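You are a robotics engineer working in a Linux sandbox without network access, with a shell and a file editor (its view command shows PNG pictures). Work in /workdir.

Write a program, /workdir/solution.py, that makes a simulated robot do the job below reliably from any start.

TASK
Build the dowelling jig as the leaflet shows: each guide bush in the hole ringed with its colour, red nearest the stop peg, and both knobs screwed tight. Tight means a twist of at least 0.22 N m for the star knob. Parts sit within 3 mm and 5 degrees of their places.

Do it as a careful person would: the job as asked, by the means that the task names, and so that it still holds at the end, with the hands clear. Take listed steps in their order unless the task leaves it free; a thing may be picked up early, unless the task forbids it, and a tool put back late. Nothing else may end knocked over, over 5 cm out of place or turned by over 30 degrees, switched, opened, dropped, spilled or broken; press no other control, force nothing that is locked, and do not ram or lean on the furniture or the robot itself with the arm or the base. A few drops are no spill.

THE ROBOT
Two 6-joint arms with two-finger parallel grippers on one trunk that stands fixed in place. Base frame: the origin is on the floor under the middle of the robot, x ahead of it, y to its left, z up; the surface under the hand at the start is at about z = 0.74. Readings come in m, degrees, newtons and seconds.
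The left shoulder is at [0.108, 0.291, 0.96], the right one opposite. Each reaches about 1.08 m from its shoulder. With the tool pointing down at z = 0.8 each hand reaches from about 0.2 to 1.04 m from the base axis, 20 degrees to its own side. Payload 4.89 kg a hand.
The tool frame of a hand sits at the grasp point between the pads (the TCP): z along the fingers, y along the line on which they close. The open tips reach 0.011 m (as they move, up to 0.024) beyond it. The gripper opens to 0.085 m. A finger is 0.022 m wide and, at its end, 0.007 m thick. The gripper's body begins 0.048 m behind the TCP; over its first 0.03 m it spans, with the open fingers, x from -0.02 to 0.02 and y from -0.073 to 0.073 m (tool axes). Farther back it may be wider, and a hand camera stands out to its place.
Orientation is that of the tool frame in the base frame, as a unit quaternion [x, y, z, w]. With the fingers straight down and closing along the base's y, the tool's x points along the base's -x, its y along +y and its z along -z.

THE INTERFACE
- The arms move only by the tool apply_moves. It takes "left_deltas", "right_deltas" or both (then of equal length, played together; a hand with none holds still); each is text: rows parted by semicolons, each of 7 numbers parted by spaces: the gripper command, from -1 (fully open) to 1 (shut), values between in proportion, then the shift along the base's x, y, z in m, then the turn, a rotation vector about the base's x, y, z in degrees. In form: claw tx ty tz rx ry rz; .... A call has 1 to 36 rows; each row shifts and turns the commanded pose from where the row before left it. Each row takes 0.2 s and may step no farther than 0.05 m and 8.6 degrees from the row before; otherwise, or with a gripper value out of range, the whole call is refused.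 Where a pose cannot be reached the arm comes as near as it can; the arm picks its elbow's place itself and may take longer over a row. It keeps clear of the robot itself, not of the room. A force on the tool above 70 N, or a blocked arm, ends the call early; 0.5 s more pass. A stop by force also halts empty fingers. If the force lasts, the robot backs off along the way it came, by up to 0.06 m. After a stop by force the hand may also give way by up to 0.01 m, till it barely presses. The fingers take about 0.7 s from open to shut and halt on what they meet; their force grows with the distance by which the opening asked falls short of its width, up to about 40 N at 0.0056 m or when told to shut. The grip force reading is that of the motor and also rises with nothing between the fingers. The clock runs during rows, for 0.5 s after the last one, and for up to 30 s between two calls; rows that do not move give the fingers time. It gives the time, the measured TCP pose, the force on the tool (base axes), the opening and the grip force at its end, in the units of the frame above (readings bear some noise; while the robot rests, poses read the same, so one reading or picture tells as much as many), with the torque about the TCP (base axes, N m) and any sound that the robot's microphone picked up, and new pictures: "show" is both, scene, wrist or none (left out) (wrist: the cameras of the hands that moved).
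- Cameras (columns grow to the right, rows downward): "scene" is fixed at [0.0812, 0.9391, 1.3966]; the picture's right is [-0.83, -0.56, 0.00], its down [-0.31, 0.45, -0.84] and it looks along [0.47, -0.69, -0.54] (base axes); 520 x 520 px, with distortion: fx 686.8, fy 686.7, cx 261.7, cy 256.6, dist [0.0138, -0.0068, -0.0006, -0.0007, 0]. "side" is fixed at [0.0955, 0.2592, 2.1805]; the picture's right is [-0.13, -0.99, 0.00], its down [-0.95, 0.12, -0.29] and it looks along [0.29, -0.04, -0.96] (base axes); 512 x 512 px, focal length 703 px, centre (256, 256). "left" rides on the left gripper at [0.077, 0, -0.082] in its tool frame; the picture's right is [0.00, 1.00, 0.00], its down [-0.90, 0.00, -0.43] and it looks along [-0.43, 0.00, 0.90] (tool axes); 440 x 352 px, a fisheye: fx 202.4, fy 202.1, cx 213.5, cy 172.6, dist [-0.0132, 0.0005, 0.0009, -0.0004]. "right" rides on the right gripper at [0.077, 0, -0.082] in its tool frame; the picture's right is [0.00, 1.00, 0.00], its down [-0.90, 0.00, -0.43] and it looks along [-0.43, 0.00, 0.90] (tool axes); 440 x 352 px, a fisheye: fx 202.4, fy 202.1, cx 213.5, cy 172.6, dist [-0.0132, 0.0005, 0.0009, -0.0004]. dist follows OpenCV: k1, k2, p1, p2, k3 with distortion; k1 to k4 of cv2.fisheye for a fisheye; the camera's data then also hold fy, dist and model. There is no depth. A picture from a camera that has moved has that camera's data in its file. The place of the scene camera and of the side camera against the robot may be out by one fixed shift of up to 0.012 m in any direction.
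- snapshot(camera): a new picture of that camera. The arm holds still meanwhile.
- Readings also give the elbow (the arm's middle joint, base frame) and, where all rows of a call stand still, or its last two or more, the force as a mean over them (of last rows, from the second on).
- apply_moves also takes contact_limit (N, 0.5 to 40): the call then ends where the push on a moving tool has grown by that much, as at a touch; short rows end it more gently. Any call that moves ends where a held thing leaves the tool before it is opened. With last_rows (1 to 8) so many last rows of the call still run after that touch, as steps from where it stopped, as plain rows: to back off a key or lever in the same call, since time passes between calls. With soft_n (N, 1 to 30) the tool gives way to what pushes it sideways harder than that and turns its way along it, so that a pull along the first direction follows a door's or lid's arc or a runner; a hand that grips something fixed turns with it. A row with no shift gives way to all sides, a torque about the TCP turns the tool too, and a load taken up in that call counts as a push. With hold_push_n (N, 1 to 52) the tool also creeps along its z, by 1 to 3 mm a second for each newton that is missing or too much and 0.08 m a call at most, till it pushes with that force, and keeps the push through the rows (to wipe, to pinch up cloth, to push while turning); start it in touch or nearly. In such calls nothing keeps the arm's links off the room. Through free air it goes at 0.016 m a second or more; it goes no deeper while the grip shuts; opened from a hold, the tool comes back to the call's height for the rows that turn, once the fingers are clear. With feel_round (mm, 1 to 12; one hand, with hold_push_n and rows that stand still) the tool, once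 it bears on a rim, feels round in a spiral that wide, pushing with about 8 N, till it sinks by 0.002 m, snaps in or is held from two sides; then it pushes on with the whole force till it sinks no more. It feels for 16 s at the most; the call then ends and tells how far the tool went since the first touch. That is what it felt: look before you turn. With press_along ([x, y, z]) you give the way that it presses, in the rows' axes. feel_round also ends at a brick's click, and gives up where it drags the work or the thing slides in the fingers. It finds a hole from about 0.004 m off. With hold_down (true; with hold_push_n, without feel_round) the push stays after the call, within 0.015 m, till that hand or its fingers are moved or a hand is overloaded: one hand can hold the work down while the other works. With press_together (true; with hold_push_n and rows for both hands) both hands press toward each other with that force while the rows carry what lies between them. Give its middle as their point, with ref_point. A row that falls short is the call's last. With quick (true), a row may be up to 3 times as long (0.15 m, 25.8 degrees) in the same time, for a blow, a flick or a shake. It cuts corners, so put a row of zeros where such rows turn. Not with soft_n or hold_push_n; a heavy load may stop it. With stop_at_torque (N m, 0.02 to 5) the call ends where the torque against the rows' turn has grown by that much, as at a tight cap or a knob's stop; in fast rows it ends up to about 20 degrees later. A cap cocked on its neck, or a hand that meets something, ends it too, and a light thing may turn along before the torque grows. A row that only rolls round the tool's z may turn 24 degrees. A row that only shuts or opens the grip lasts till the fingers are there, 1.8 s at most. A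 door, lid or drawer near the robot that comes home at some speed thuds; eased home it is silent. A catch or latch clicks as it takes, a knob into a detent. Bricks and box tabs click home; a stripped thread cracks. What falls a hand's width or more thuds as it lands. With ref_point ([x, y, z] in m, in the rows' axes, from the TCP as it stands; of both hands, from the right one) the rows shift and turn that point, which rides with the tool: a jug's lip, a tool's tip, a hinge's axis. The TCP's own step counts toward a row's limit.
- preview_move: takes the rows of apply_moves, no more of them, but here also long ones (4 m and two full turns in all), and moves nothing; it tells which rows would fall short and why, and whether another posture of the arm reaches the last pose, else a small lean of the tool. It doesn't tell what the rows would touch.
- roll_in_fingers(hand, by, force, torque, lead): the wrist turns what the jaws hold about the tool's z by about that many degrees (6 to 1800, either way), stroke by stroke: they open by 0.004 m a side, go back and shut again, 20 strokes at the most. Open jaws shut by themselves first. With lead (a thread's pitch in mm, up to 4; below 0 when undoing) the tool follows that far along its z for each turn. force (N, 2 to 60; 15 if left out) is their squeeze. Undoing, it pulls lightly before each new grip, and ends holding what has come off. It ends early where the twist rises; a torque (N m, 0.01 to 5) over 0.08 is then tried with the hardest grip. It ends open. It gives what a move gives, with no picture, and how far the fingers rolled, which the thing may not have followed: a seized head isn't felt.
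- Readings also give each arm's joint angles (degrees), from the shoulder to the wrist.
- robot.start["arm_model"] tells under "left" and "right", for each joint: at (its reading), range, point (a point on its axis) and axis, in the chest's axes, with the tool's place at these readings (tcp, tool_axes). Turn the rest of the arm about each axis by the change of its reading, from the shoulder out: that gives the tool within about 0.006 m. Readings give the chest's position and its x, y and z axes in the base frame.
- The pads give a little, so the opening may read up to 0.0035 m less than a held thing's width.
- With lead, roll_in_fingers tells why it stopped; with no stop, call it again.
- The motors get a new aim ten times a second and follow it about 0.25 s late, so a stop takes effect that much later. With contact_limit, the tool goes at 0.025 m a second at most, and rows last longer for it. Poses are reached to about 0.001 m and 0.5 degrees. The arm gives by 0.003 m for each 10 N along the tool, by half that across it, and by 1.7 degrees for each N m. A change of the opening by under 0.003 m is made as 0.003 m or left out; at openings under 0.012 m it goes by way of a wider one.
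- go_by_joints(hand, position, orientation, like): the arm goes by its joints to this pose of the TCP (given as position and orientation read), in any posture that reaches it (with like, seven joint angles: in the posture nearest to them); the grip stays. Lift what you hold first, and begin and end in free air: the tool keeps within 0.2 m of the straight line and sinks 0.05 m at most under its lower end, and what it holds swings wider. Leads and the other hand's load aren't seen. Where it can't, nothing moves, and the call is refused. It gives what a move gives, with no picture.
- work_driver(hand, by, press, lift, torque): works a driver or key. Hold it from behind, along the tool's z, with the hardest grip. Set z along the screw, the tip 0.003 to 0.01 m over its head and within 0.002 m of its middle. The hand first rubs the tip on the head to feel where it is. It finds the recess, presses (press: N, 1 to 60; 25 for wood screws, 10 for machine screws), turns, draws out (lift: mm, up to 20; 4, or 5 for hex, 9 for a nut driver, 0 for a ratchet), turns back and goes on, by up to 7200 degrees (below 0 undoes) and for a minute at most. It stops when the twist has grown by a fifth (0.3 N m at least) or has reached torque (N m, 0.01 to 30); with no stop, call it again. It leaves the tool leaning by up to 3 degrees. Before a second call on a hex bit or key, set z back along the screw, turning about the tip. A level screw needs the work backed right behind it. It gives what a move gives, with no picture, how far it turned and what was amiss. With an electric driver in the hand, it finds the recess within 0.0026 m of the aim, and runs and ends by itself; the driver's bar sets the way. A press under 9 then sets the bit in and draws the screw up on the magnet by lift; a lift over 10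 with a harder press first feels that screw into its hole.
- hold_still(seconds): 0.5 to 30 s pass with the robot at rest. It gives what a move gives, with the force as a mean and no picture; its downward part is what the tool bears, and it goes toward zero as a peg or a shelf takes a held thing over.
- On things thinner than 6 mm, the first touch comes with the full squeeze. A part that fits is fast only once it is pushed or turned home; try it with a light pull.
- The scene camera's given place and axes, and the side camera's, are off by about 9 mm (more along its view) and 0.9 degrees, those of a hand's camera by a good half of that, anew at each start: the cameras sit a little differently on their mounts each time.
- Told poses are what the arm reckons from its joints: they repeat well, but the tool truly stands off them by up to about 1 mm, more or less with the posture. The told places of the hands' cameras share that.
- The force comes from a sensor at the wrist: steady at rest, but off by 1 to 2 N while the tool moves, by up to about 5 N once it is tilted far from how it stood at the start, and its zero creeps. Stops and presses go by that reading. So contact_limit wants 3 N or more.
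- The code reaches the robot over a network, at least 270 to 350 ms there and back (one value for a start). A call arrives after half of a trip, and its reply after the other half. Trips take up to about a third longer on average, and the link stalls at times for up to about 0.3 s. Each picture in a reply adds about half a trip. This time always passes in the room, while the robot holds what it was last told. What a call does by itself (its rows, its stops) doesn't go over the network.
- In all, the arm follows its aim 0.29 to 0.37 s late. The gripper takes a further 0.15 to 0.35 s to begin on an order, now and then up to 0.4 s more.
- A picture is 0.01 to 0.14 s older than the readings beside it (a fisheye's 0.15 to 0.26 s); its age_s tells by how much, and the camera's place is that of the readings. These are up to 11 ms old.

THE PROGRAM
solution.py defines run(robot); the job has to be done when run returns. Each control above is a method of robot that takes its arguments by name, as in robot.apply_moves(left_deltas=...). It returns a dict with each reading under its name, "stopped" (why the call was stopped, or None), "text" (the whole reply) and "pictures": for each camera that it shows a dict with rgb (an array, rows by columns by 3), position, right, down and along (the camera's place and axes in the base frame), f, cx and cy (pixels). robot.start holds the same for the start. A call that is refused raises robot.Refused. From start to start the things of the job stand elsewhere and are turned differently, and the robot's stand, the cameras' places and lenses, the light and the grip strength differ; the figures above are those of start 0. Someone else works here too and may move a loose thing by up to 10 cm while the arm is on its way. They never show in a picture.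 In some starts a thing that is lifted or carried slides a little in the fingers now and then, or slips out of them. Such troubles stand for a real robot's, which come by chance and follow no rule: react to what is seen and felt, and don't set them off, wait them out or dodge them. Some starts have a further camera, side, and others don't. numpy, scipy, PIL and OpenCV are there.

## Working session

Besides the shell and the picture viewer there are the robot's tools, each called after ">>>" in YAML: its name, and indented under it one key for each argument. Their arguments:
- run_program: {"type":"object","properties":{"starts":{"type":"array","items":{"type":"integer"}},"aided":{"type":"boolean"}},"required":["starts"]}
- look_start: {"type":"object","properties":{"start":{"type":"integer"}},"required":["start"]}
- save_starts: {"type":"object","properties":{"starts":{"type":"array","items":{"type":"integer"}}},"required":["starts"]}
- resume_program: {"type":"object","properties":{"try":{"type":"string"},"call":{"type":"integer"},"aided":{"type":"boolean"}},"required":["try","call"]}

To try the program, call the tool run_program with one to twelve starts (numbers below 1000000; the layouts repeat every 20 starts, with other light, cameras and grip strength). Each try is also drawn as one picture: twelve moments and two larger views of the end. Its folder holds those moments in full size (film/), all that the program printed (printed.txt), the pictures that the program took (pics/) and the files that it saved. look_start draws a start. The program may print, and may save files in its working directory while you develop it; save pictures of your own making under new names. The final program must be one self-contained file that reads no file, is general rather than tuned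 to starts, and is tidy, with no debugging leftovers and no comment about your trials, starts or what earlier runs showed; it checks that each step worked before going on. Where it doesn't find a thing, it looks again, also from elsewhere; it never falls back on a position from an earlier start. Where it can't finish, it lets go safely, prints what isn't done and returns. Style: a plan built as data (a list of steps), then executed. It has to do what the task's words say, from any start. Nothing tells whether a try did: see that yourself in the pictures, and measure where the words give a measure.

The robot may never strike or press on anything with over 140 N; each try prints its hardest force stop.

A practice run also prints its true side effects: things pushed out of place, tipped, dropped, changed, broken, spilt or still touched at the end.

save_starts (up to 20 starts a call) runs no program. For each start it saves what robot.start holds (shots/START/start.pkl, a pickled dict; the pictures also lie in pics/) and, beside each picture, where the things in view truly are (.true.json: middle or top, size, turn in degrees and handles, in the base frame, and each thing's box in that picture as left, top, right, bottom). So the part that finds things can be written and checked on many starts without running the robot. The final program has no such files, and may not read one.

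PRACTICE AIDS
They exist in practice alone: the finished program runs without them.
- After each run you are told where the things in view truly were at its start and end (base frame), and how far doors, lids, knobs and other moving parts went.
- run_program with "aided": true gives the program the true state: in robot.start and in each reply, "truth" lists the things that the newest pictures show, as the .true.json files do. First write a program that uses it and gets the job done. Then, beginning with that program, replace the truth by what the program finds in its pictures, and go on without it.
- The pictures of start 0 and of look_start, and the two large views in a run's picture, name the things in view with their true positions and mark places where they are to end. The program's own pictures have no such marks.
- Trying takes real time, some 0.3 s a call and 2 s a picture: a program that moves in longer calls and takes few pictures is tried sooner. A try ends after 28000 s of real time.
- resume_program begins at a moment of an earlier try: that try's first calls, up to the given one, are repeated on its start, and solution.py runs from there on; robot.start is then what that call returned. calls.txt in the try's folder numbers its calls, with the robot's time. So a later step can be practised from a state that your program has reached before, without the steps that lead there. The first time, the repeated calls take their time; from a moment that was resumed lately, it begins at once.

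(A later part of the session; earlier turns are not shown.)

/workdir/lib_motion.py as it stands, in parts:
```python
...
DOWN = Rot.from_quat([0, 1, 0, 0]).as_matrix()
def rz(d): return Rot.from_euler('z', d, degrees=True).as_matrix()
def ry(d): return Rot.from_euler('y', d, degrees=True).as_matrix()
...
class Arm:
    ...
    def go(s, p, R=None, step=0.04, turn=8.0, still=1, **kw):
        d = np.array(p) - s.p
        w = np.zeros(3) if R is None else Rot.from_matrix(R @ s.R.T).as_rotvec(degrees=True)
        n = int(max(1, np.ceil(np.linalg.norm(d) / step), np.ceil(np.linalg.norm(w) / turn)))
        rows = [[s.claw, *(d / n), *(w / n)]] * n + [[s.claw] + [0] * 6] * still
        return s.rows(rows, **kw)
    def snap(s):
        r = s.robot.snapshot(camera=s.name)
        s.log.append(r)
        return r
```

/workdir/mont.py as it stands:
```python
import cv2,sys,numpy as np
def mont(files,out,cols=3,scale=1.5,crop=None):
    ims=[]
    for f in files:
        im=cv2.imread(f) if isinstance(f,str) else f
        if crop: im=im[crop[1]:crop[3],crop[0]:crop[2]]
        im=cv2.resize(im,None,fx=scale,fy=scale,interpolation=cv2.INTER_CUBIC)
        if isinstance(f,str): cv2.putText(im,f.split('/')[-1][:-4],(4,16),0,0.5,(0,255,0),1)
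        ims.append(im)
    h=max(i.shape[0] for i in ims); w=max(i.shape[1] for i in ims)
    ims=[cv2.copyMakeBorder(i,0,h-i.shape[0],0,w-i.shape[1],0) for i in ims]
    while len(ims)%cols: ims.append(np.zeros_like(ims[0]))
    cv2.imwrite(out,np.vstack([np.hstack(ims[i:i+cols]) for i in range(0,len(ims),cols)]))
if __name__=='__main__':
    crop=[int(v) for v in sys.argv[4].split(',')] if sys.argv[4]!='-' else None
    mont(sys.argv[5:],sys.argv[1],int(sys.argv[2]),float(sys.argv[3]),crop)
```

View /workdir/v/a.png

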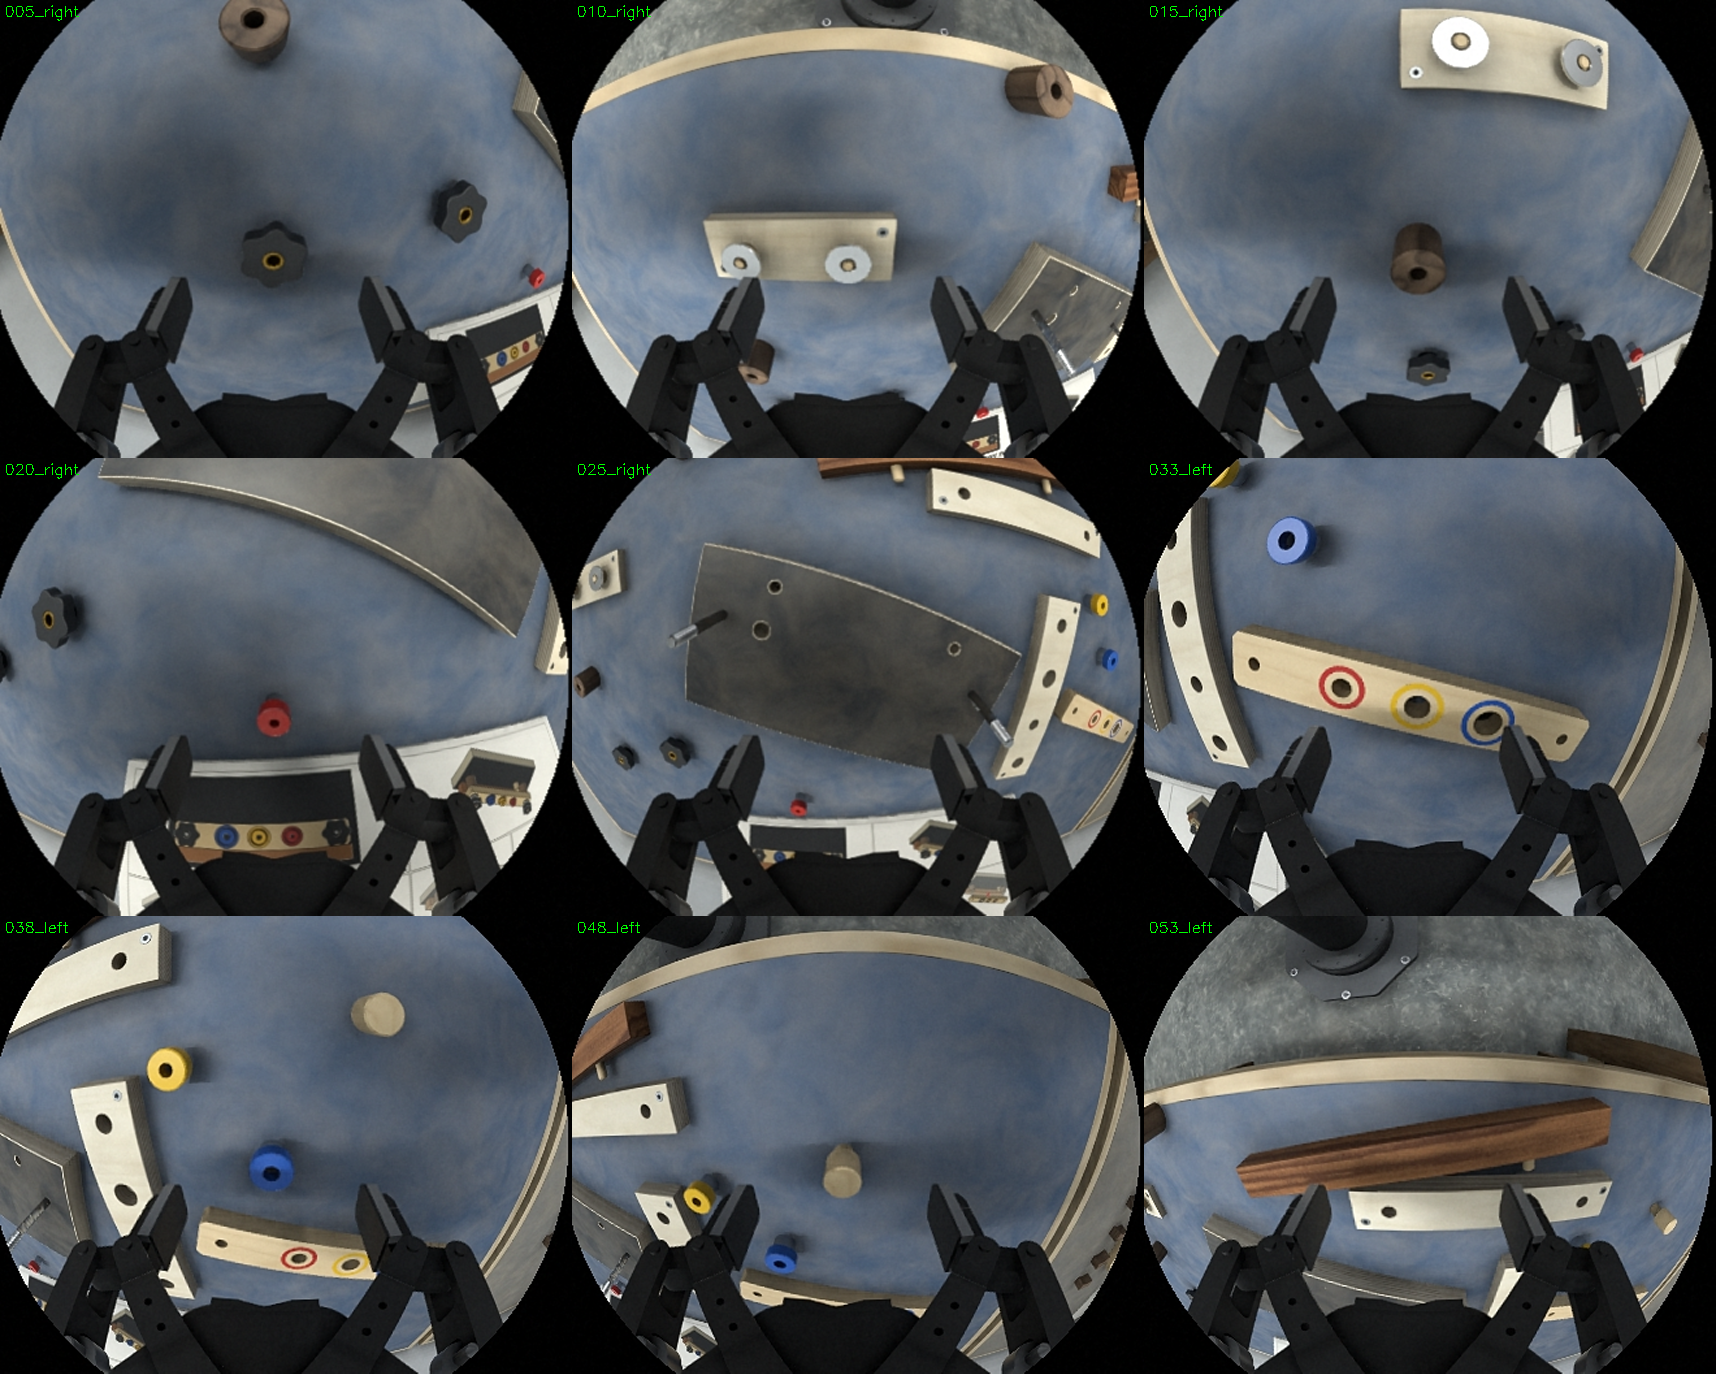

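```bash
cd /workdir; df -h . | tail -1; cat > ex2.py <<'E'

def both(robot, L, Rr, pl, Rl, pr, Rr_, log, show='wrist', still=2, tag=''):
    out = {}
    n = 1
    dd = {}
    for a, p, R in ((L, pl, Rl), (Rr, pr, Rr_)):
        if p is None: continue
        d = np.array(p) - a.p
        w = Rot.from_matrix(R @ a.R.T).as_rotvec(degrees=True)
        dd[a.name] = d, w
        n = int(max(n, np.ceil(np.linalg.norm(d) / 0.045), np.ceil(np.linalg.norm(w) / 8.4)))
    for k, (d, w) in dd.items():
        rows = [[-1, *(d / n), *(w / n)]] * n + [[-1] + [0] * 6] * still
        out[k + '_deltas'] = '; '.join(' '.join('%.5f' % v for v in r) for r in rows)
    r = robot.apply_moves(show=show, **out)
    L.last = Rr.last = r
    r['tag'] = tag
    if r['stopped']: print('stopped', r['stopped'], tag)
    log.append(r)
    return r

def run(robot):
    log = [robot.start]
    L, Rr = Arm(robot, 'left', log), Arm(robot, 'right', log)
    T = {}
    for t in robot.start['truth']:
        T.setdefault(t['name'], []).append(t)
    for x, y, z, yaw, tilt in [(0.52, 0.40, 0.97, 0, 0), (0.52, 0.26, 0.97, 0, 0), (0.52, 0.30, 0.88, 0, 0), (0.52, 0.30, 0.88, 100, 0), (0.52, 0.30, 0.88, 10, 0), (0.52, 0.30, 0.88, -100, 0),
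                               (0.50, 0.30, 0.90, 0, 25), (0.50, 0.30, 0.90, 0, -25), (0.52, 0.36, 0.97, 0, 0)]:
        both(robot, L, Rr, [x, y, z], rz(yaw) @ ry(tilt) @ DOWN, [x, -y, z], rz(-yaw) @ ry(tilt) @ DOWN, log, tag='cal')
    both(robot, L, Rr, [0.52, 0.08, 0.97], DOWN, [0.52, -0.42, 0.97], DOWN, log, tag='survey')
    both(robot, L, Rr, [0.52, 0.45, 0.97], DOWN, [0.52, -0.08, 0.97], DOWN, log, tag='survey')
    both(robot, L, Rr, [0.45, 0.45, 0.97], DOWN, [0.45, -0.45, 0.97], DOWN, log, show='none')
    for arm in (Rr, L):
        for n, ts in T.items():
            for t in ts:
                c = np.array(t['centre'])
                if 'leaflet' in n: continue
                if n != 'black jig base' and (c[1] > 0) != (arm is L): continue
                z = 0.87 if n == 'black jig base' else 0.85
                for dx, dy in ((0, 0),) if 'base' not in n and 'fence' not in n else ((0, 0), (0.04, 0.03)):
                    p = [c[0] + dx, c[1] + dy, z]
                    both(robot, L, Rr, *((p, DOWN, None, None) if arm is L else (None, None, p, DOWN)), log, tag=n)
        p = [0.45, 0.45 if arm is L else -0.45, 0.97]
        both(robot, L, Rr, *((p, DOWN, None, None) if arm is L else (None, None, p, DOWN)), log, show='none')
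    pickle.dump(log, open('log.pkl', 'wb'))
E
cat lib_motion.py ex2.py > solution.py
```

```text
/dev/vda        252G  1.5G   80G   2% /
```

>>> run_program:
  starts: [0,5]
  aided: true

```text
start 0: the program ran to its end; ended at 93 s after 31 calls; force stops 0; side effects: none; picture: runs/004_start0/film.png
truly, at the start (base frame, m): black jig base middle [0.581, 0.124, 0.787], turned 71.0 degrees; stop peg middle [0.474, 0.481, 0.758], turned -26.0 degrees; cherry fence middle [0.4, 0.228, 0.751], turned 100.0 degrees; red guide bush middle [0.748, 0.067, 0.753], turned -166.0 degrees; yellow guide bush middle [0.5, 0.379, 0.753], turned 116.0 degrees; blue guide bush middle [0.559, 0.43, 0.753], turned -159.0 degrees; maple guide bar middle [0.656, 0.492, 0.749], turned 74.0 degrees; walnut spacer middle [0.585, -0.206, 0.757], turned 157.0 degrees; wide washer middle [0.47, -0.123, 0.763], turned -90.0 degrees; walnut spacer middle [0.364, -0.015, 0.757], turned 139.0 degrees; wide washer middle [0.47, -0.187, 0.763], turned -90.0 degrees; star knob middle [0.708, -0.199, 0.751], turned -127.0 degrees; star knob middle [0.679, -0.078, 0.751], turned 61.0 degrees
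truly, at the end (base frame, m): black jig base middle [0.581, 0.124, 0.787], turned 71.0 degrees; stop peg middle [0.474, 0.481, 0.758], turned -26.0 degrees; cherry fence middle [0.4, 0.228, 0.751], turned 100.0 degrees; red guide bush middle [0.748, 0.067, 0.753], turned -166.0 degrees; yellow guide bush middle [0.5, 0.379, 0.753], turned 116.0 degrees; blue guide bush middle [0.559, 0.43, 0.753], turned -159.0 degrees; maple guide bar middle [0.656, 0.492, 0.749], turned 74.0 degrees; walnut spacer middle [0.585, -0.206, 0.757], turned 157.0 degrees; wide washer middle [0.47, -0.123, 0.763], turned -90.0 degrees; walnut spacer middle [0.364, -0.015, 0.757], turned 139.0 degrees; wide washer middle [0.47, -0.187, 0.763], turned -90.0 degrees; star knob middle [0.708, -0.199, 0.751], turned -127.0 degrees; star knob middle [0.679, -0.078, 0.751], turned 61.0 degrees

start 5: the program ran to its end; ended at 87 s after 31 calls; force stops 0; side effects: none; picture: runs/004_start5/film.png
truly, at the start (base frame, m): black jig base middle [0.671, -0.058, 0.787], turned -97.0 degrees; stop peg middle [0.534, 0.073, 0.75], turned -39.0 degrees; cherry fence middle [0.485, 0.08, 0.765], turned -90.0 degrees; red guide bush middle [0.552, -0.059, 0.753], turned 155.0 degrees; yellow guide bush middle [0.545, -0.174, 0.753], turned 148.0 degrees; blue guide bush middle [0.554, 0.01, 0.753], turned 173.0 degrees; maple guide bar middle [0.648, 0.303, 0.749], turned 136.0 degrees; walnut spacer middle [0.464, -0.373, 0.757], turned 101.0 degrees; wide washer middle [0.52, -0.323, 0.763], turned -90.0 degrees; walnut spacer middle [0.468, -0.195, 0.757], turned -140.0 degrees; wide washer middle [0.52, -0.387, 0.763], turned -90.0 degrees; star knob middle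 [0.707, -0.239, 0.751], turned 172.0 degrees; star knob middle [0.579, -0.254, 0.751], turned 109.0 degrees
truly, at the end (base frame, m): black jig base middle [0.671, -0.058, 0.787], turned -97.0 degrees; stop peg middle [0.534, 0.073, 0.75], turned -39.0 degrees; cherry fence middle [0.485, 0.08, 0.765], turned -90.0 degrees; red guide bush middle [0.552, -0.059, 0.753], turned 155.0 degrees; yellow guide bush middle [0.545, -0.174, 0.753], turned 148.0 degrees; blue guide bush middle [0.554, 0.01, 0.753], turned 173.0 degrees; maple guide bar middle [0.648, 0.303, 0.749], turned 136.0 degrees; walnut spacer middle [0.464, -0.373, 0.757], turned 101.0 degrees; wide washer middle [0.52, -0.323, 0.763], turned -90.0 degrees; walnut spacer middle [0.468, -0.195, 0.757], turned -140.0 degrees; wide washer middle [0.52, -0.387, 0.763], turned -90.0 degrees; star knob middle [0.707, -0.239, 0.751], turned 172.0 degrees; star knob middle [0.579, -0.254, 0.751], turned 109.0 degrees
```

```bash
cd /workdir; ls runs
```

```text
002_start1
003_start0
004_start0
004_start5
```

```bash
cd /workdir; python3 mont.py v/a.png 4 1.0 - $(ls runs/004_start5/pics/*_right.png | head -13 | tail -12); python3 - <<'E'
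import pickle,numpy as np
from scipy.spatial.transform import Rotation as Rot
np.set_printoptions(precision=4,suppress=True,linewidth=150)
for s in (0,5):
  l=pickle.load(open(f'runs/004_start{s}/log.pkl','rb'))
  for h in ('left','right'):
    A=[]
    for r in l:
        if h in r['pictures']:
            p=r['pictures'][h]; R=Rot.from_quat(r[h+'_orientation']).as_matrix()
            C=np.array([p['right'],p['down'],p['along']]).T
            A.append(np.r_[R.T@(p['position']-r[h+'_position']),Rot.from_matrix(R.T@C).as_euler('xyz',degrees=True),p['age_s']])
    A=np.array(A); print(s,h,A.mean(0),A.std(0))
  for r in l[1:12]: print(r['tag'],r['t'],r['right_position'],r['right_orientation'],r['right_force'])
E
```

```text
0 left [  0.0772  -0.0008  -0.0812 -25.5206  -0.0285  90.0221   0.1769] [0.0003 0.0003 0.0001 0.0393 0.0311 0.0367 0.0078]
0 right [  0.0772   0.0004  -0.0834 -25.5347  -0.0349  90.0012   0.1823] [0.0004 0.0003 0.0001 0.0288 0.0592 0.0412 0.0104]
cal 2.5 [0.5202, -0.4006, 0.9699] [0.0, 1.0, 0.0, 0.0] [0.5, 0.1, 0.6]
cal 5.1 [0.5194, -0.2595, 0.9702] [0.0, 1.0, 0.0, 0.0] [1.0, -0.5, -0.6]
cal 7.4 [0.5201, -0.3001, 0.8797] [0.0, 1.0, 0.0, 0.0] [-0.3, -0.4, 0.7]
cal 11.5 [0.5201, -0.3001, 0.88] [0.765, 0.644, -0.001, -0.001] [0.5, -1.4, 0.7]
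cal 15.4 [0.52, -0.2999, 0.8801] [0.088, 0.996, 0.0, 0.001] [1.2, -0.5, -0.1]
cal 19.9 [0.5205, -0.3005, 0.8797] [0.766, -0.643, 0.0, 0.001] [0.7, -1.5, 0.1]
cal 24.3 [0.4996, -0.3002, 0.9002] [0.0, 0.976, 0.0, -0.219] [1.7, -1.6, -0.7]
cal 27.2 [0.5001, -0.3007, 0.9004] [-0.001, 0.976, 0.003, 0.218] [0.3, -0.4, 0.0]
cal 29.6 [0.52, -0.3595, 0.9704] [-0.002, 1.0, -0.003, 0.001] [-0.2, -0.6, -0.5]
survey 32.7 [0.52, -0.4201, 0.9696] [0.003, 1.0, 0.001, -0.001] [0.5, -0.8, 0.4]
survey 36.3 [0.52, -0.0795, 0.9696] [-0.001, 1.0, 0.0, 0.002] [0.7, -0.1, 0.2]
5 left [  0.0763   0.0005  -0.0811 -25.5025  -0.0635  90.0022   0.2319] [0.0003 0.0004 0.0002 0.0473 0.0393 0.0323 0.0099]
5 right [  0.0769  -0.0005  -0.0833 -25.5093  -0.084   90.0035   0.205 ] [0.0003 0.0003 0.0002 0.0423 0.031  0.0453 0.0082]
cal 2.2 [0.5201, -0.3994, 0.9697] [-0.001, 1.0, 0.0, 0.0] [0.4, 0.1, 0.3]
cal 4.7 [0.5202, -0.2604, 0.9703] [-0.001, 1.0, 0.0, 0.0] [0.3, -0.4, -0.1]
cal 7.0 [0.5194, -0.3003, 0.88] [0.003, 1.0, 0.001, 0.0] [0.0, 0.0, 0.2]
cal 11.1 [0.5206, -0.3003, 0.8798] [0.765, 0.643, -0.001, 0.001] [0.0, -0.2, -0.1]
cal 15.0 [0.5194, -0.3, 0.8799] [0.087, 0.996, 0.001, 0.001] [0.2, 0.0, 0.0]
cal 19.5 [0.5194, -0.2999, 0.8798] [0.767, -0.642, 0.002, 0.0] [-0.1, 0.0, 0.3]
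cal 23.8 [0.5004, -0.2997, 0.9002] [-0.002, 0.976, -0.002, -0.216] [1.4, -0.3, -0.1]
cal 26.7 [0.4998, -0.3004, 0.9005] [0.0, 0.977, 0.002, 0.215] [-0.8, -0.3, 0.1]
cal 29.0 [0.5199, -0.3601, 0.9707] [0.0, 1.0, -0.002, 0.0] [0.3, 0.1, 0.0]
survey 32.2 [0.5196, -0.4205, 0.9693] [0.0, 1.0, 0.003, 0.001] [0.0, 0.3, 0.1]
survey 35.7 [0.5197, -0.0798, 0.9708] [0.0, 1.0, -0.003, 0.001] [0.2, -0.5, 0.2]
```

View /workdir/v/a.png

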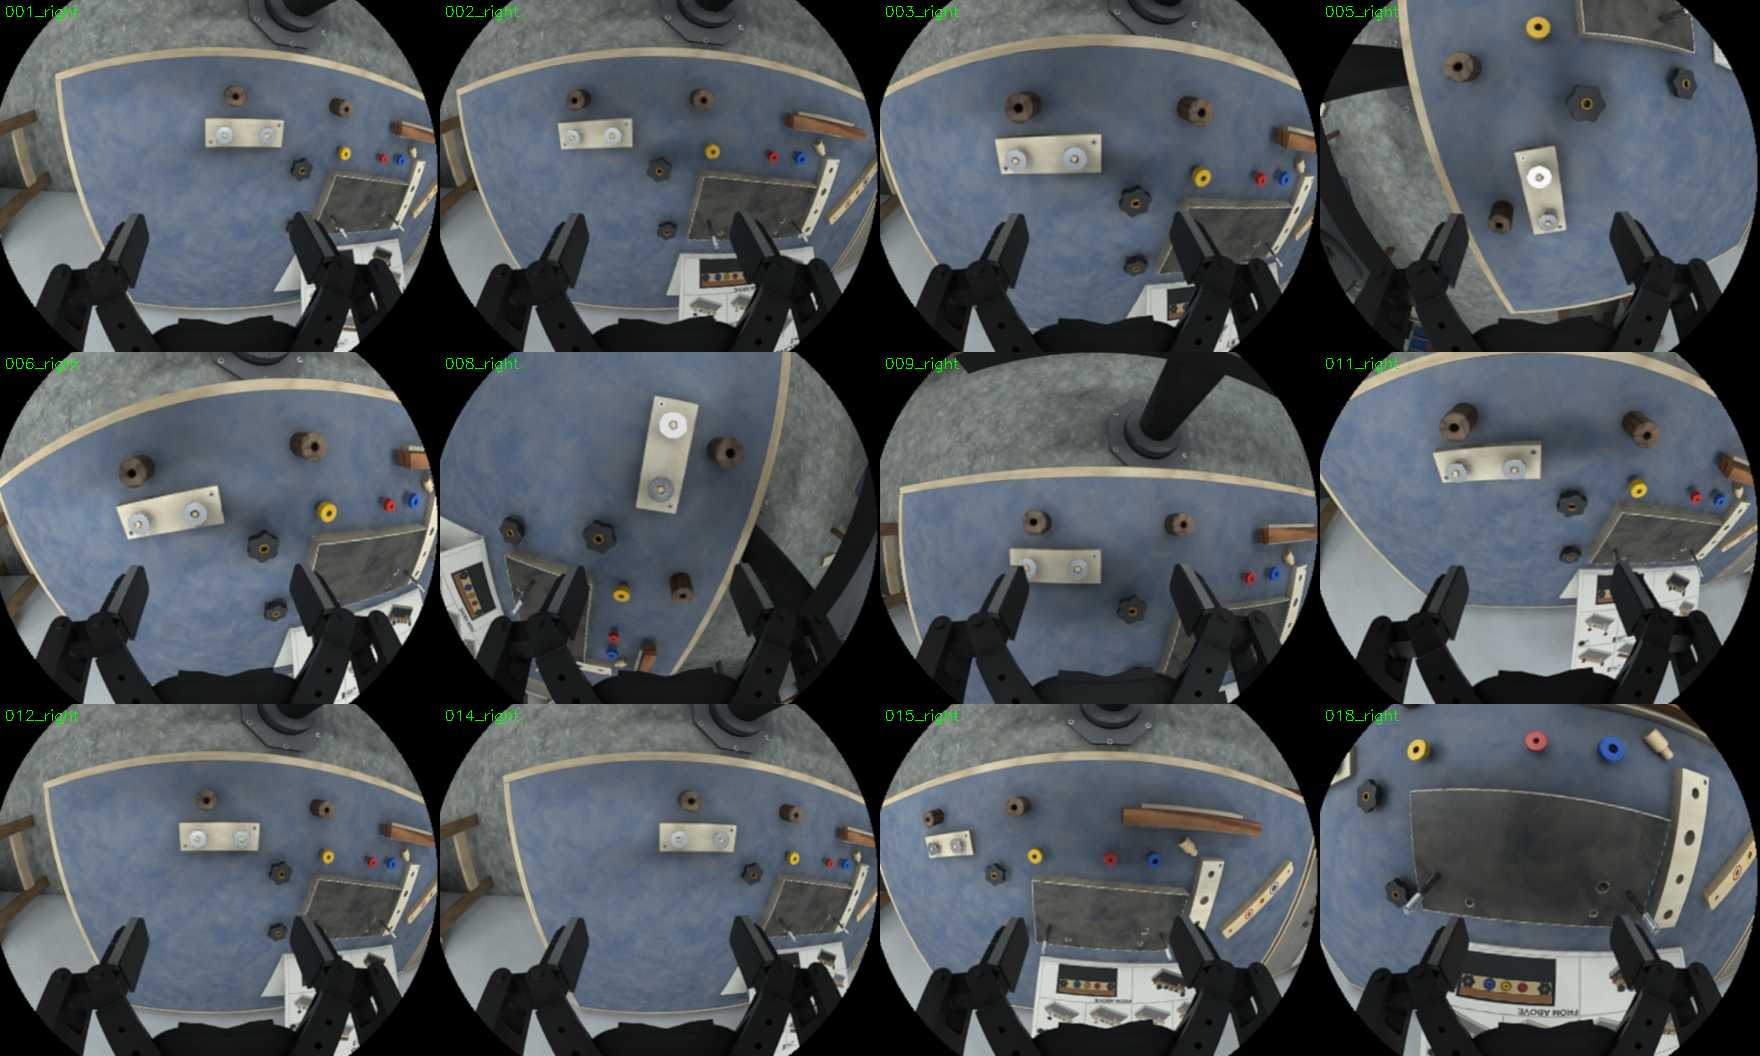

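```bash
cd /workdir; cat > lib_cam.py <<'E'
import numpy as np, cv2
from scipy.spatial.transform import Rotation as Rot
TABLE = 0.74
MOUNT_R = Rot.from_euler('xyz', [-25.52, 0, 90], degrees=True).as_matrix()

class View:
    def __init__(s, pic):
        s.rgb = pic['rgb']
        s.pic = pic
        s.told_p = np.array(pic['position'], float)
        s.told_R = Rot.from_matrix(np.array([pic['right'], pic['down'], pic['along']]).T).as_matrix()
        s.f = np.array([pic['f'], pic.get('fy', pic['f'])]); s.c = np.array([pic['cx'], pic['cy']])
        s.k = np.array(pic['dist'])
        s.correct(np.zeros(6))
    def correct(s, x):
        s.p = s.told_p + s.told_R @ x[:3]
        s.R = s.told_R @ Rot.from_rotvec(x[3:6]).as_matrix()
    def project(s, P):
        q = (P - s.p) @ s.R
        r = np.hypot(q[..., 0], q[..., 1]) + 1e-12
        th = np.arctan2(r, q[..., 2]); t2 = th * th
        d = th * (1 + t2 * (s.k[0] + t2 * (s.k[1] + t2 * (s.k[2] + t2 * s.k[3]))))
        return q[..., :2] * (d / r)[..., None] * s.f + s.c
    def ray(s, uv):
        m = (np.asarray(uv, float) - s.c) / s.f
        d = np.hypot(m[..., 0], m[..., 1]) + 1e-12
        th = d.copy()
        for _ in range(5):
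            t2 = th * th
            th = d / (1 + t2 * (s.k[0] + t2 * (s.k[1] + t2 * (s.k[2] + t2 * s.k[3]))))
        q = np.concatenate([m * (np.sin(th) / d)[..., None], np.cos(th)[..., None]], -1)
        return q @ s.R.T
    def on_plane(s, uv, z):
        r = s.ray(uv)
        return s.p + r * ((z - s.p[2]) / r[..., 2])[..., None]

def sample(img, uv):
    uv = uv.astype(np.float32)
    return cv2.remap(img, uv[..., 0], uv[..., 1], cv2.INTER_LINEAR, borderMode=cv2.BORDER_CONSTANT)

def grid(x0, x1, y0, y1, step, z):
    X, Y = np.meshgrid(np.arange(x1, x0, -step), np.arange(y1, y0, -step), indexing='ij')
    return np.stack([X, Y, np.full_like(X, z)], -1)
E
python3 - <<'E'
import pickle,numpy as np,cv2
from lib_cam import *
from mont import mont
l=pickle.load(open('runs/004_start5/log.pkl','rb'))
V=[View(r['pictures']['right']) for r in l if r.get('tag')=='cal']
G=grid(0.35,0.75,-0.55,-0.05,0.001,TABLE)
ims=[]
for i in (0,2,3,5):
    v=V[i]; lg=np.log(v.rgb.astype(np.float32)+4)
    a=sample(lg,v.project(G))
    ch=cv2.GaussianBlur(a[...,2]-a[...,0],(0,0),1.5)
    ims.append(sample(v.rgb,v.project(G))[...,::-1].copy())
    ims.append(cv2.cvtColor(np.clip((ch-0.0)*400,0,255).astype(np.uint8),cv2.COLOR_GRAY2BGR))
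mont(ims,'v/a.png',4,0.85)
E
```

```text
(no output)
```

View /workdir/v/a.png

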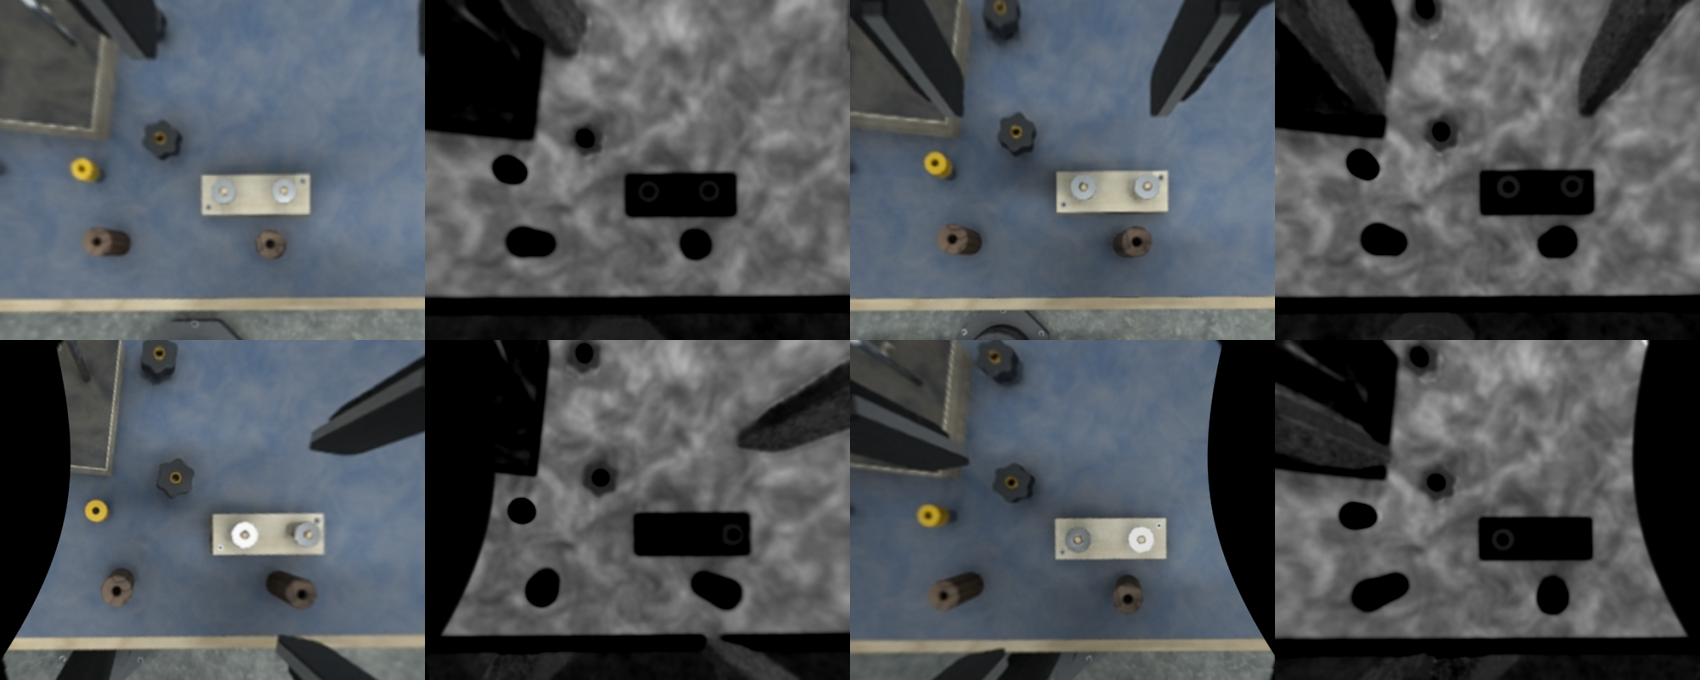

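```bash
cd /workdir; cat > lib_cal.py <<'E'
from lib_cam import *

def table_texture(v):
    lg = np.log(cv2.GaussianBlur(v.rgb.astype(np.float32), (0, 0), 0.7) + 4)
    ch = lg[..., 2] - lg[..., 0]
    lum = lg.mean(-1)
    centre = (slice(60, 200), slice(110, 330))
    blue = ch[centre] > np.percentile(ch[centre], 60)
    c0, l0 = np.median(ch[centre][blue]), np.median(lum[centre][blue])
    ok = (ch > c0 - 0.36) & (ch < c0 + 0.36) & (lum > l0 - 0.55) & (lum < l0 + 0.5)
    yy, xx = np.mgrid[:ch.shape[0], :ch.shape[1]]
    ok &= np.hypot(xx - v.c[0], yy - v.c[1]) < 205
    ok &= ~((yy > 195) & (np.abs(np.abs(xx - v.c[0]) - 105) < 65)) & (yy < 285) & (yy > 2)
    ok = cv2.erode(ok.astype(np.uint8), np.ones((7, 7), np.uint8), borderValue=0)
    return ch, ok.astype(np.float32)

def bandpass(a, m, s1, s2):
    b = lambda s: cv2.GaussianBlur(a * m, (0, 0), s) / (cv2.GaussianBlur(m, (0, 0), s) + 1e-4)
    return b(s1) - b(s2)

def calibrate(views, box, x=None, per_view=False, verbose=False, free_z=False):
    x = np.zeros(6) if x is None else x.copy()
    tex = [table_texture(v) for v in views]
    z = TABLE
    for step, n in ((0.006, 5), (0.003, 4), (0.0015, 4)):
        for it in range(n):
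            G = grid(*box, step, z)
            I, M = [], []
            for v, (ch, ok) in zip(views, tex):
                v.correct(x)
                uv = v.project(G)
                m = (sample(ok, uv) > 0.99) & (np.linalg.norm(G[..., :2] - v.p[:2], axis=-1) < 1.3 * (v.p[2] - z))
                I.append(sample(cv2.GaussianBlur(ch, (0, 0), step / 0.003), uv)); M.append(m.astype(np.float32))
            I = np.array([bandpass(a, m, 1.0, 5.0) for a, m in zip(I, M)])
            M = np.array([cv2.erode(m, np.ones((5, 5), np.uint8)) for m in M])
            cnt = M.sum(0); mean = (I * M).sum(0) / np.maximum(cnt, 1)
            gr = [np.gradient(a) for a in I]
            gx = -sum(g[0] * m for g, m in zip(gr, M)) / np.maximum(cnt, 1) / step
            gy = -sum(g[1] * m for g, m in zip(gr, M)) / np.maximum(cnt, 1) / step
            sel = cnt >= 2
            P = G[sel]; g = np.stack([gx[sel], gy[sel]], -1)
            J = []
            for v in views:
                d = P - v.p
                n3 = np.c_[g, -(g * d[:, :2]).sum(1) / d[:, 2]]
                J.append(np.c_[-(n3 @ v.R), -(np.cross(d, n3) @ v.R), n3[:, 2]])
            J = np.array(J); r = (I - mean)[:, sel]; W = M[:, sel]
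            sig = 1.48 * np.median(np.abs(r[W > 0]))
            W = W / (1 + (r / (2 * sig)) ** 2)
            Jc = J - (J * W[..., None]).sum(0) / W.sum(0)[:, None]
            rc = r - (r * W).sum(0) / W.sum(0)
            k = 7 if free_z else 6
            A = Jc.reshape(-1, 7)[:, :k]; Wf = W.ravel()
            H = (A * Wf[:, None]).T @ A
            dx = -np.linalg.solve(H, (A * Wf[:, None]).T @ rc.ravel())
            x += dx[:6]
            if free_z: z += dx[6]
            if verbose: print(step, (x[:3] * 1e3).round(2), np.degrees(x[3:]).round(3), round(z, 5), 'sig', sig, 'tex', mean[sel].std())
    for v in views: v.correct(x)
    if per_view:
        for i, v in enumerate(views):
            w = W[i]; A = -g
            print('  view', i, int(w.sum()), (1e3 * -np.linalg.solve((A * w[:, None]).T @ A, (A * w[:, None]).T @ rc[i])).round(2))
    return x, z, sig / mean[sel].std()
E
python3 - <<'E'
import pickle,numpy as np,cv2,time
from lib_cal import *
np.set_printoptions(suppress=True,linewidth=150)
for s in (0,5):
  l=pickle.load(open(f'runs/004_start{s}/log.pkl','rb'))
  for h in ('left','right'):
    V=[View(r['pictures'][h]) for r in l if r.get('tag')=='cal']
    box=(0.3,0.8,0.05,0.6) if h=='left' else (0.3,0.8,-0.6,-0.05)
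    for idx,fz in (([0,1,2,3,4,5,8],False),([2,3,5,8],False),(range(9),False),(range(9),True)):
        t=time.time()
        x,z,q=calibrate([V[i] for i in idx],box,per_view=(len(idx)==9 and not fz),verbose=False,free_z=fz)
        print(s,h,len(idx),(x[:3]*1e3).round(2),np.degrees(x[3:]).round(3),round(z,5),round(q,2),round(time.time()-t,1))
E
```

```text
0 left 7 [ 4.36  0.7  -5.4 ] [-0.315 -0.081  0.369] 0.74 0.26 1.0
0 left 4 [ 4.94  0.51 -5.57] [-0.36  -0.214  0.377] 0.74 0.23 0.4
  view 0 39977 [0.11 0.21]
  view 1 40675 [0.01 0.11]
  view 2 27085 [-0.07 -0.1 ]
  view 3 19339 [ 0.05 -0.09]
  view 4 26195 [0.06 0.13]
  view 5 23864 [-0.06 -0.01]
  view 6 22637 [ 0.05 -0.19]
  view 7 16925 [-0.16 -0.14]
  view 8 41798 [-0.04 -0.1 ]
0 left 9 [ 4.53  0.59 -5.57] [-0.345 -0.127  0.425] 0.74 0.26 1.1
0 left 9 [ 4.52  0.87 -5.75] [-0.328 -0.127  0.424] 0.74055 0.26 1.1
0 right 7 [ 1.44 -5.31 -5.36] [-0.633  0.166  0.331] 0.74 0.22 0.9
0 right 4 [ 2.92 -4.92 -5.57] [-0.537 -0.254  1.095] 0.74 0.18 0.5
  view 0 57652 [-0.14 -0.13]
  view 1 56905 [0.03 0.22]
  view 2 39350 [-0.25 -0.14]
  view 3 35951 [0.04 0.06]
  view 4 40140 [ 0.02 -0.08]
  view 5 40341 [-0.07  0.04]
  view 6 31017 [0.42 0.09]
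  view 7 26947 [-0.43 -0.09]
  view 8 59823 [0.38 0.03]
0 right 9 [ 1.4  -5.55 -6.68] [-0.713  0.172  0.282] 0.74 0.23 1.3
0 right 9 [ 1.27 -4.35 -7.25] [-0.625  0.203  0.29 ] 0.74208 0.23 1.3
5 left 7 [-0.67 -3.28  2.38] [-1.075  0.617 -0.212] 0.74 0.19 0.9
5 left 4 [-0.17 -3.36  3.91] [-1.054  0.477 -0.081] 0.74 0.16 0.4
  view 0 42234 [-0.   -0.08]
  view 1 39781 [0.01 0.19]
  view 2 25448 [ 0.08 -0.15]
  view 3 27861 [ 0.01 -0.05]
  view 4 25638 [ 0.04 -0.09]
  view 5 29873 [-0.04 -0.01]
  view 6 26224 [-0.07  0.04]
  view 7 22216 [-0.04 -0.03]
  view 8 44617 [-0.01  0.11]
5 left 9 [-0.64 -3.28  2.48] [-1.068  0.614 -0.232] 0.74 0.19 1.1
5 left 9 [-0.64 -3.27  2.48] [-1.067  0.614 -0.232] 0.74001 0.19 1.0
5 right 7 [-3.   -1.53  7.35] [-0.142  0.124  0.487] 0.74 0.19 0.9
5 right 4 [-2.56 -1.36  6.55] [-0.118 -0.016  0.721] 0.74 0.17 0.5
  view 0 49657 [ 0.02 -0.2 ]
  view 1 50719 [0.05 0.15]
  view 2 33020 [-0.12  0.17]
  view 3 27483 [-0.07 -0.12]
  view 4 32346 [ 0.07 -0.05]
  view 5 32505 [ 0.12 -0.04]
  view 6 27237 [0.18 0.02]
  view 7 23371 [-0.42 -0.05]
  view 8 53766 [0.08 0.08]
5 right 9 [-3.16 -1.65  6.58] [-0.184  0.148  0.48 ] 0.74 0.21 1.2
5 right 9 [-3.11 -0.83  6.02] [-0.132  0.145  0.482] 0.74154 0.2 1.2
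```

```bash
cd /workdir; cat > ex3.py <<'E'

def run(robot):
    np.set_printoptions(precision=4, suppress=True, linewidth=150)
    log = [robot.start]
    a = Arm(robot, 'right', log)
    def show(tag, r):
        pic = r['pictures'].get('right')
        print(tag, r.get('t'), r.get('right_position'), r.get('right_orientation'), r.get('right_force'), r.get('right_mean force'), r.get('right_grip_width'), r.get('right_grasp_force'), r['stopped'], '' if pic is None else (pic['position'], pic['along']))
    for tgt in ([0.6, -0.35, 0.9], [0.55, -0.3, 0.85]):
        show('go', a.go(tgt, DOWN, still=2, show='wrist'))
        for i in range(2):
            show('snap', a.snap())
        for i in range(3):
            a.last = robot.hold_still(seconds=0.5); show('hold', a.last)
        show('snap', a.snap())
        show('zero', a.rows([[-1, 0, 0, 0, 0, 0, 0]] * 2, show='wrist'))
    a.go([0.6, -0.36, 0.785], DOWN)
    for claw in (-1, -0.5, 0, 0.3, 0.6, 1):
        a.claw = claw
        show('claw %s' % claw, a.rows([[claw, 0, 0, 0, 0, 0, 0]] * 3, show='wrist'))
        r = a.rows([[claw, 0, 0, -0.003, 0, 0, 0]] * 15, contact_limit=4)
        show('touch', r)
        if claw == 1: print(r['text'])
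        show('zero', a.rows([[claw, 0, 0, 0, 0, 0, 0]] * 3))
        if claw == 1:
            for i in range(4):
                show('push', a.rows([[claw, 0, 0, -0.001, 0, 0, 0]] + [[claw, 0, 0, 0, 0, 0, 0]] * 3))
            show('zero', a.rows([[claw, 0, 0, 0, 0, 0, 0]] * 3))
        show('up', a.rows([[claw, 0, 0, 0.02, 0, 0, 0]] + [[claw, 0, 0, 0, 0, 0, 0]] * 2))
    r = robot.preview_move(right_deltas='1 0.3 0.9 0 0 0 0'); print(r)
    r = robot.preview_move(right_deltas='1 0.1 0.1 0 0 0 170;1 0 0 0 0 0 30'); print(r)
    r = robot.preview_move(right_deltas='1 0.1 0.1 0 0 0 70'); print(r)
    for i in range(30): print(' ' * 90)
E
cat lib_motion.py ex3.py > solution.py
```

```text
(no output)
```

>>> run_program:
  starts: [0]

```text
start 0: the program ran to its end; ended at 80 s after 49 calls; force stops 0; side effects: none; picture: runs/005_start0/film.png
truly, at the start (base frame, m): black jig base middle [0.581, 0.124, 0.787], turned 71.0 degrees; stop peg middle [0.474, 0.481, 0.758], turned -26.0 degrees; cherry fence middle [0.4, 0.228, 0.751], turned 100.0 degrees; red guide bush middle [0.748, 0.067, 0.753], turned -166.0 degrees; yellow guide bush middle [0.5, 0.379, 0.753], turned 116.0 degrees; blue guide bush middle [0.559, 0.43, 0.753], turned -159.0 degrees; maple guide bar middle [0.656, 0.492, 0.749], turned 74.0 degrees; walnut spacer middle [0.585, -0.206, 0.757], turned 157.0 degrees; wide washer middle [0.47, -0.123, 0.763], turned -90.0 degrees; walnut spacer middle [0.364, -0.015, 0.757], turned 139.0 degrees; wide washer middle [0.47, -0.187, 0.763], turned -90.0 degrees; star knob middle [0.708, -0.199, 0.751], turned -127.0 degrees; star knob middle [0.679, -0.078, 0.751], turned 61.0 degrees
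truly, at the end (base frame, m): black jig base middle [0.581, 0.124, 0.787], turned 71.0 degrees; stop peg middle [0.474, 0.481, 0.758], turned -26.0 degrees; cherry fence middle [0.4, 0.228, 0.751], turned 100.0 degrees; red guide bush middle [0.748, 0.067, 0.753], turned -166.0 degrees; yellow guide bush middle [0.5, 0.379, 0.753], turned 116.0 degrees; blue guide bush middle [0.559, 0.43, 0.753], turned -159.0 degrees; maple guide bar middle [0.656, 0.492, 0.749], turned 74.0 degrees; walnut spacer middle [0.585, -0.206, 0.757], turned 157.0 degrees; wide washer middle [0.47, -0.123, 0.763], turned -90.0 degrees; walnut spacer middle [0.364, -0.015, 0.757], turned 139.0 degrees; wide washer middle [0.47, -0.187, 0.763], turned -90.0 degrees; star knob middle [0.708, -0.199, 0.751], turned -127.0 degrees; star knob middle [0.679, -0.078, 0.751], turned 61.0 degrees
```

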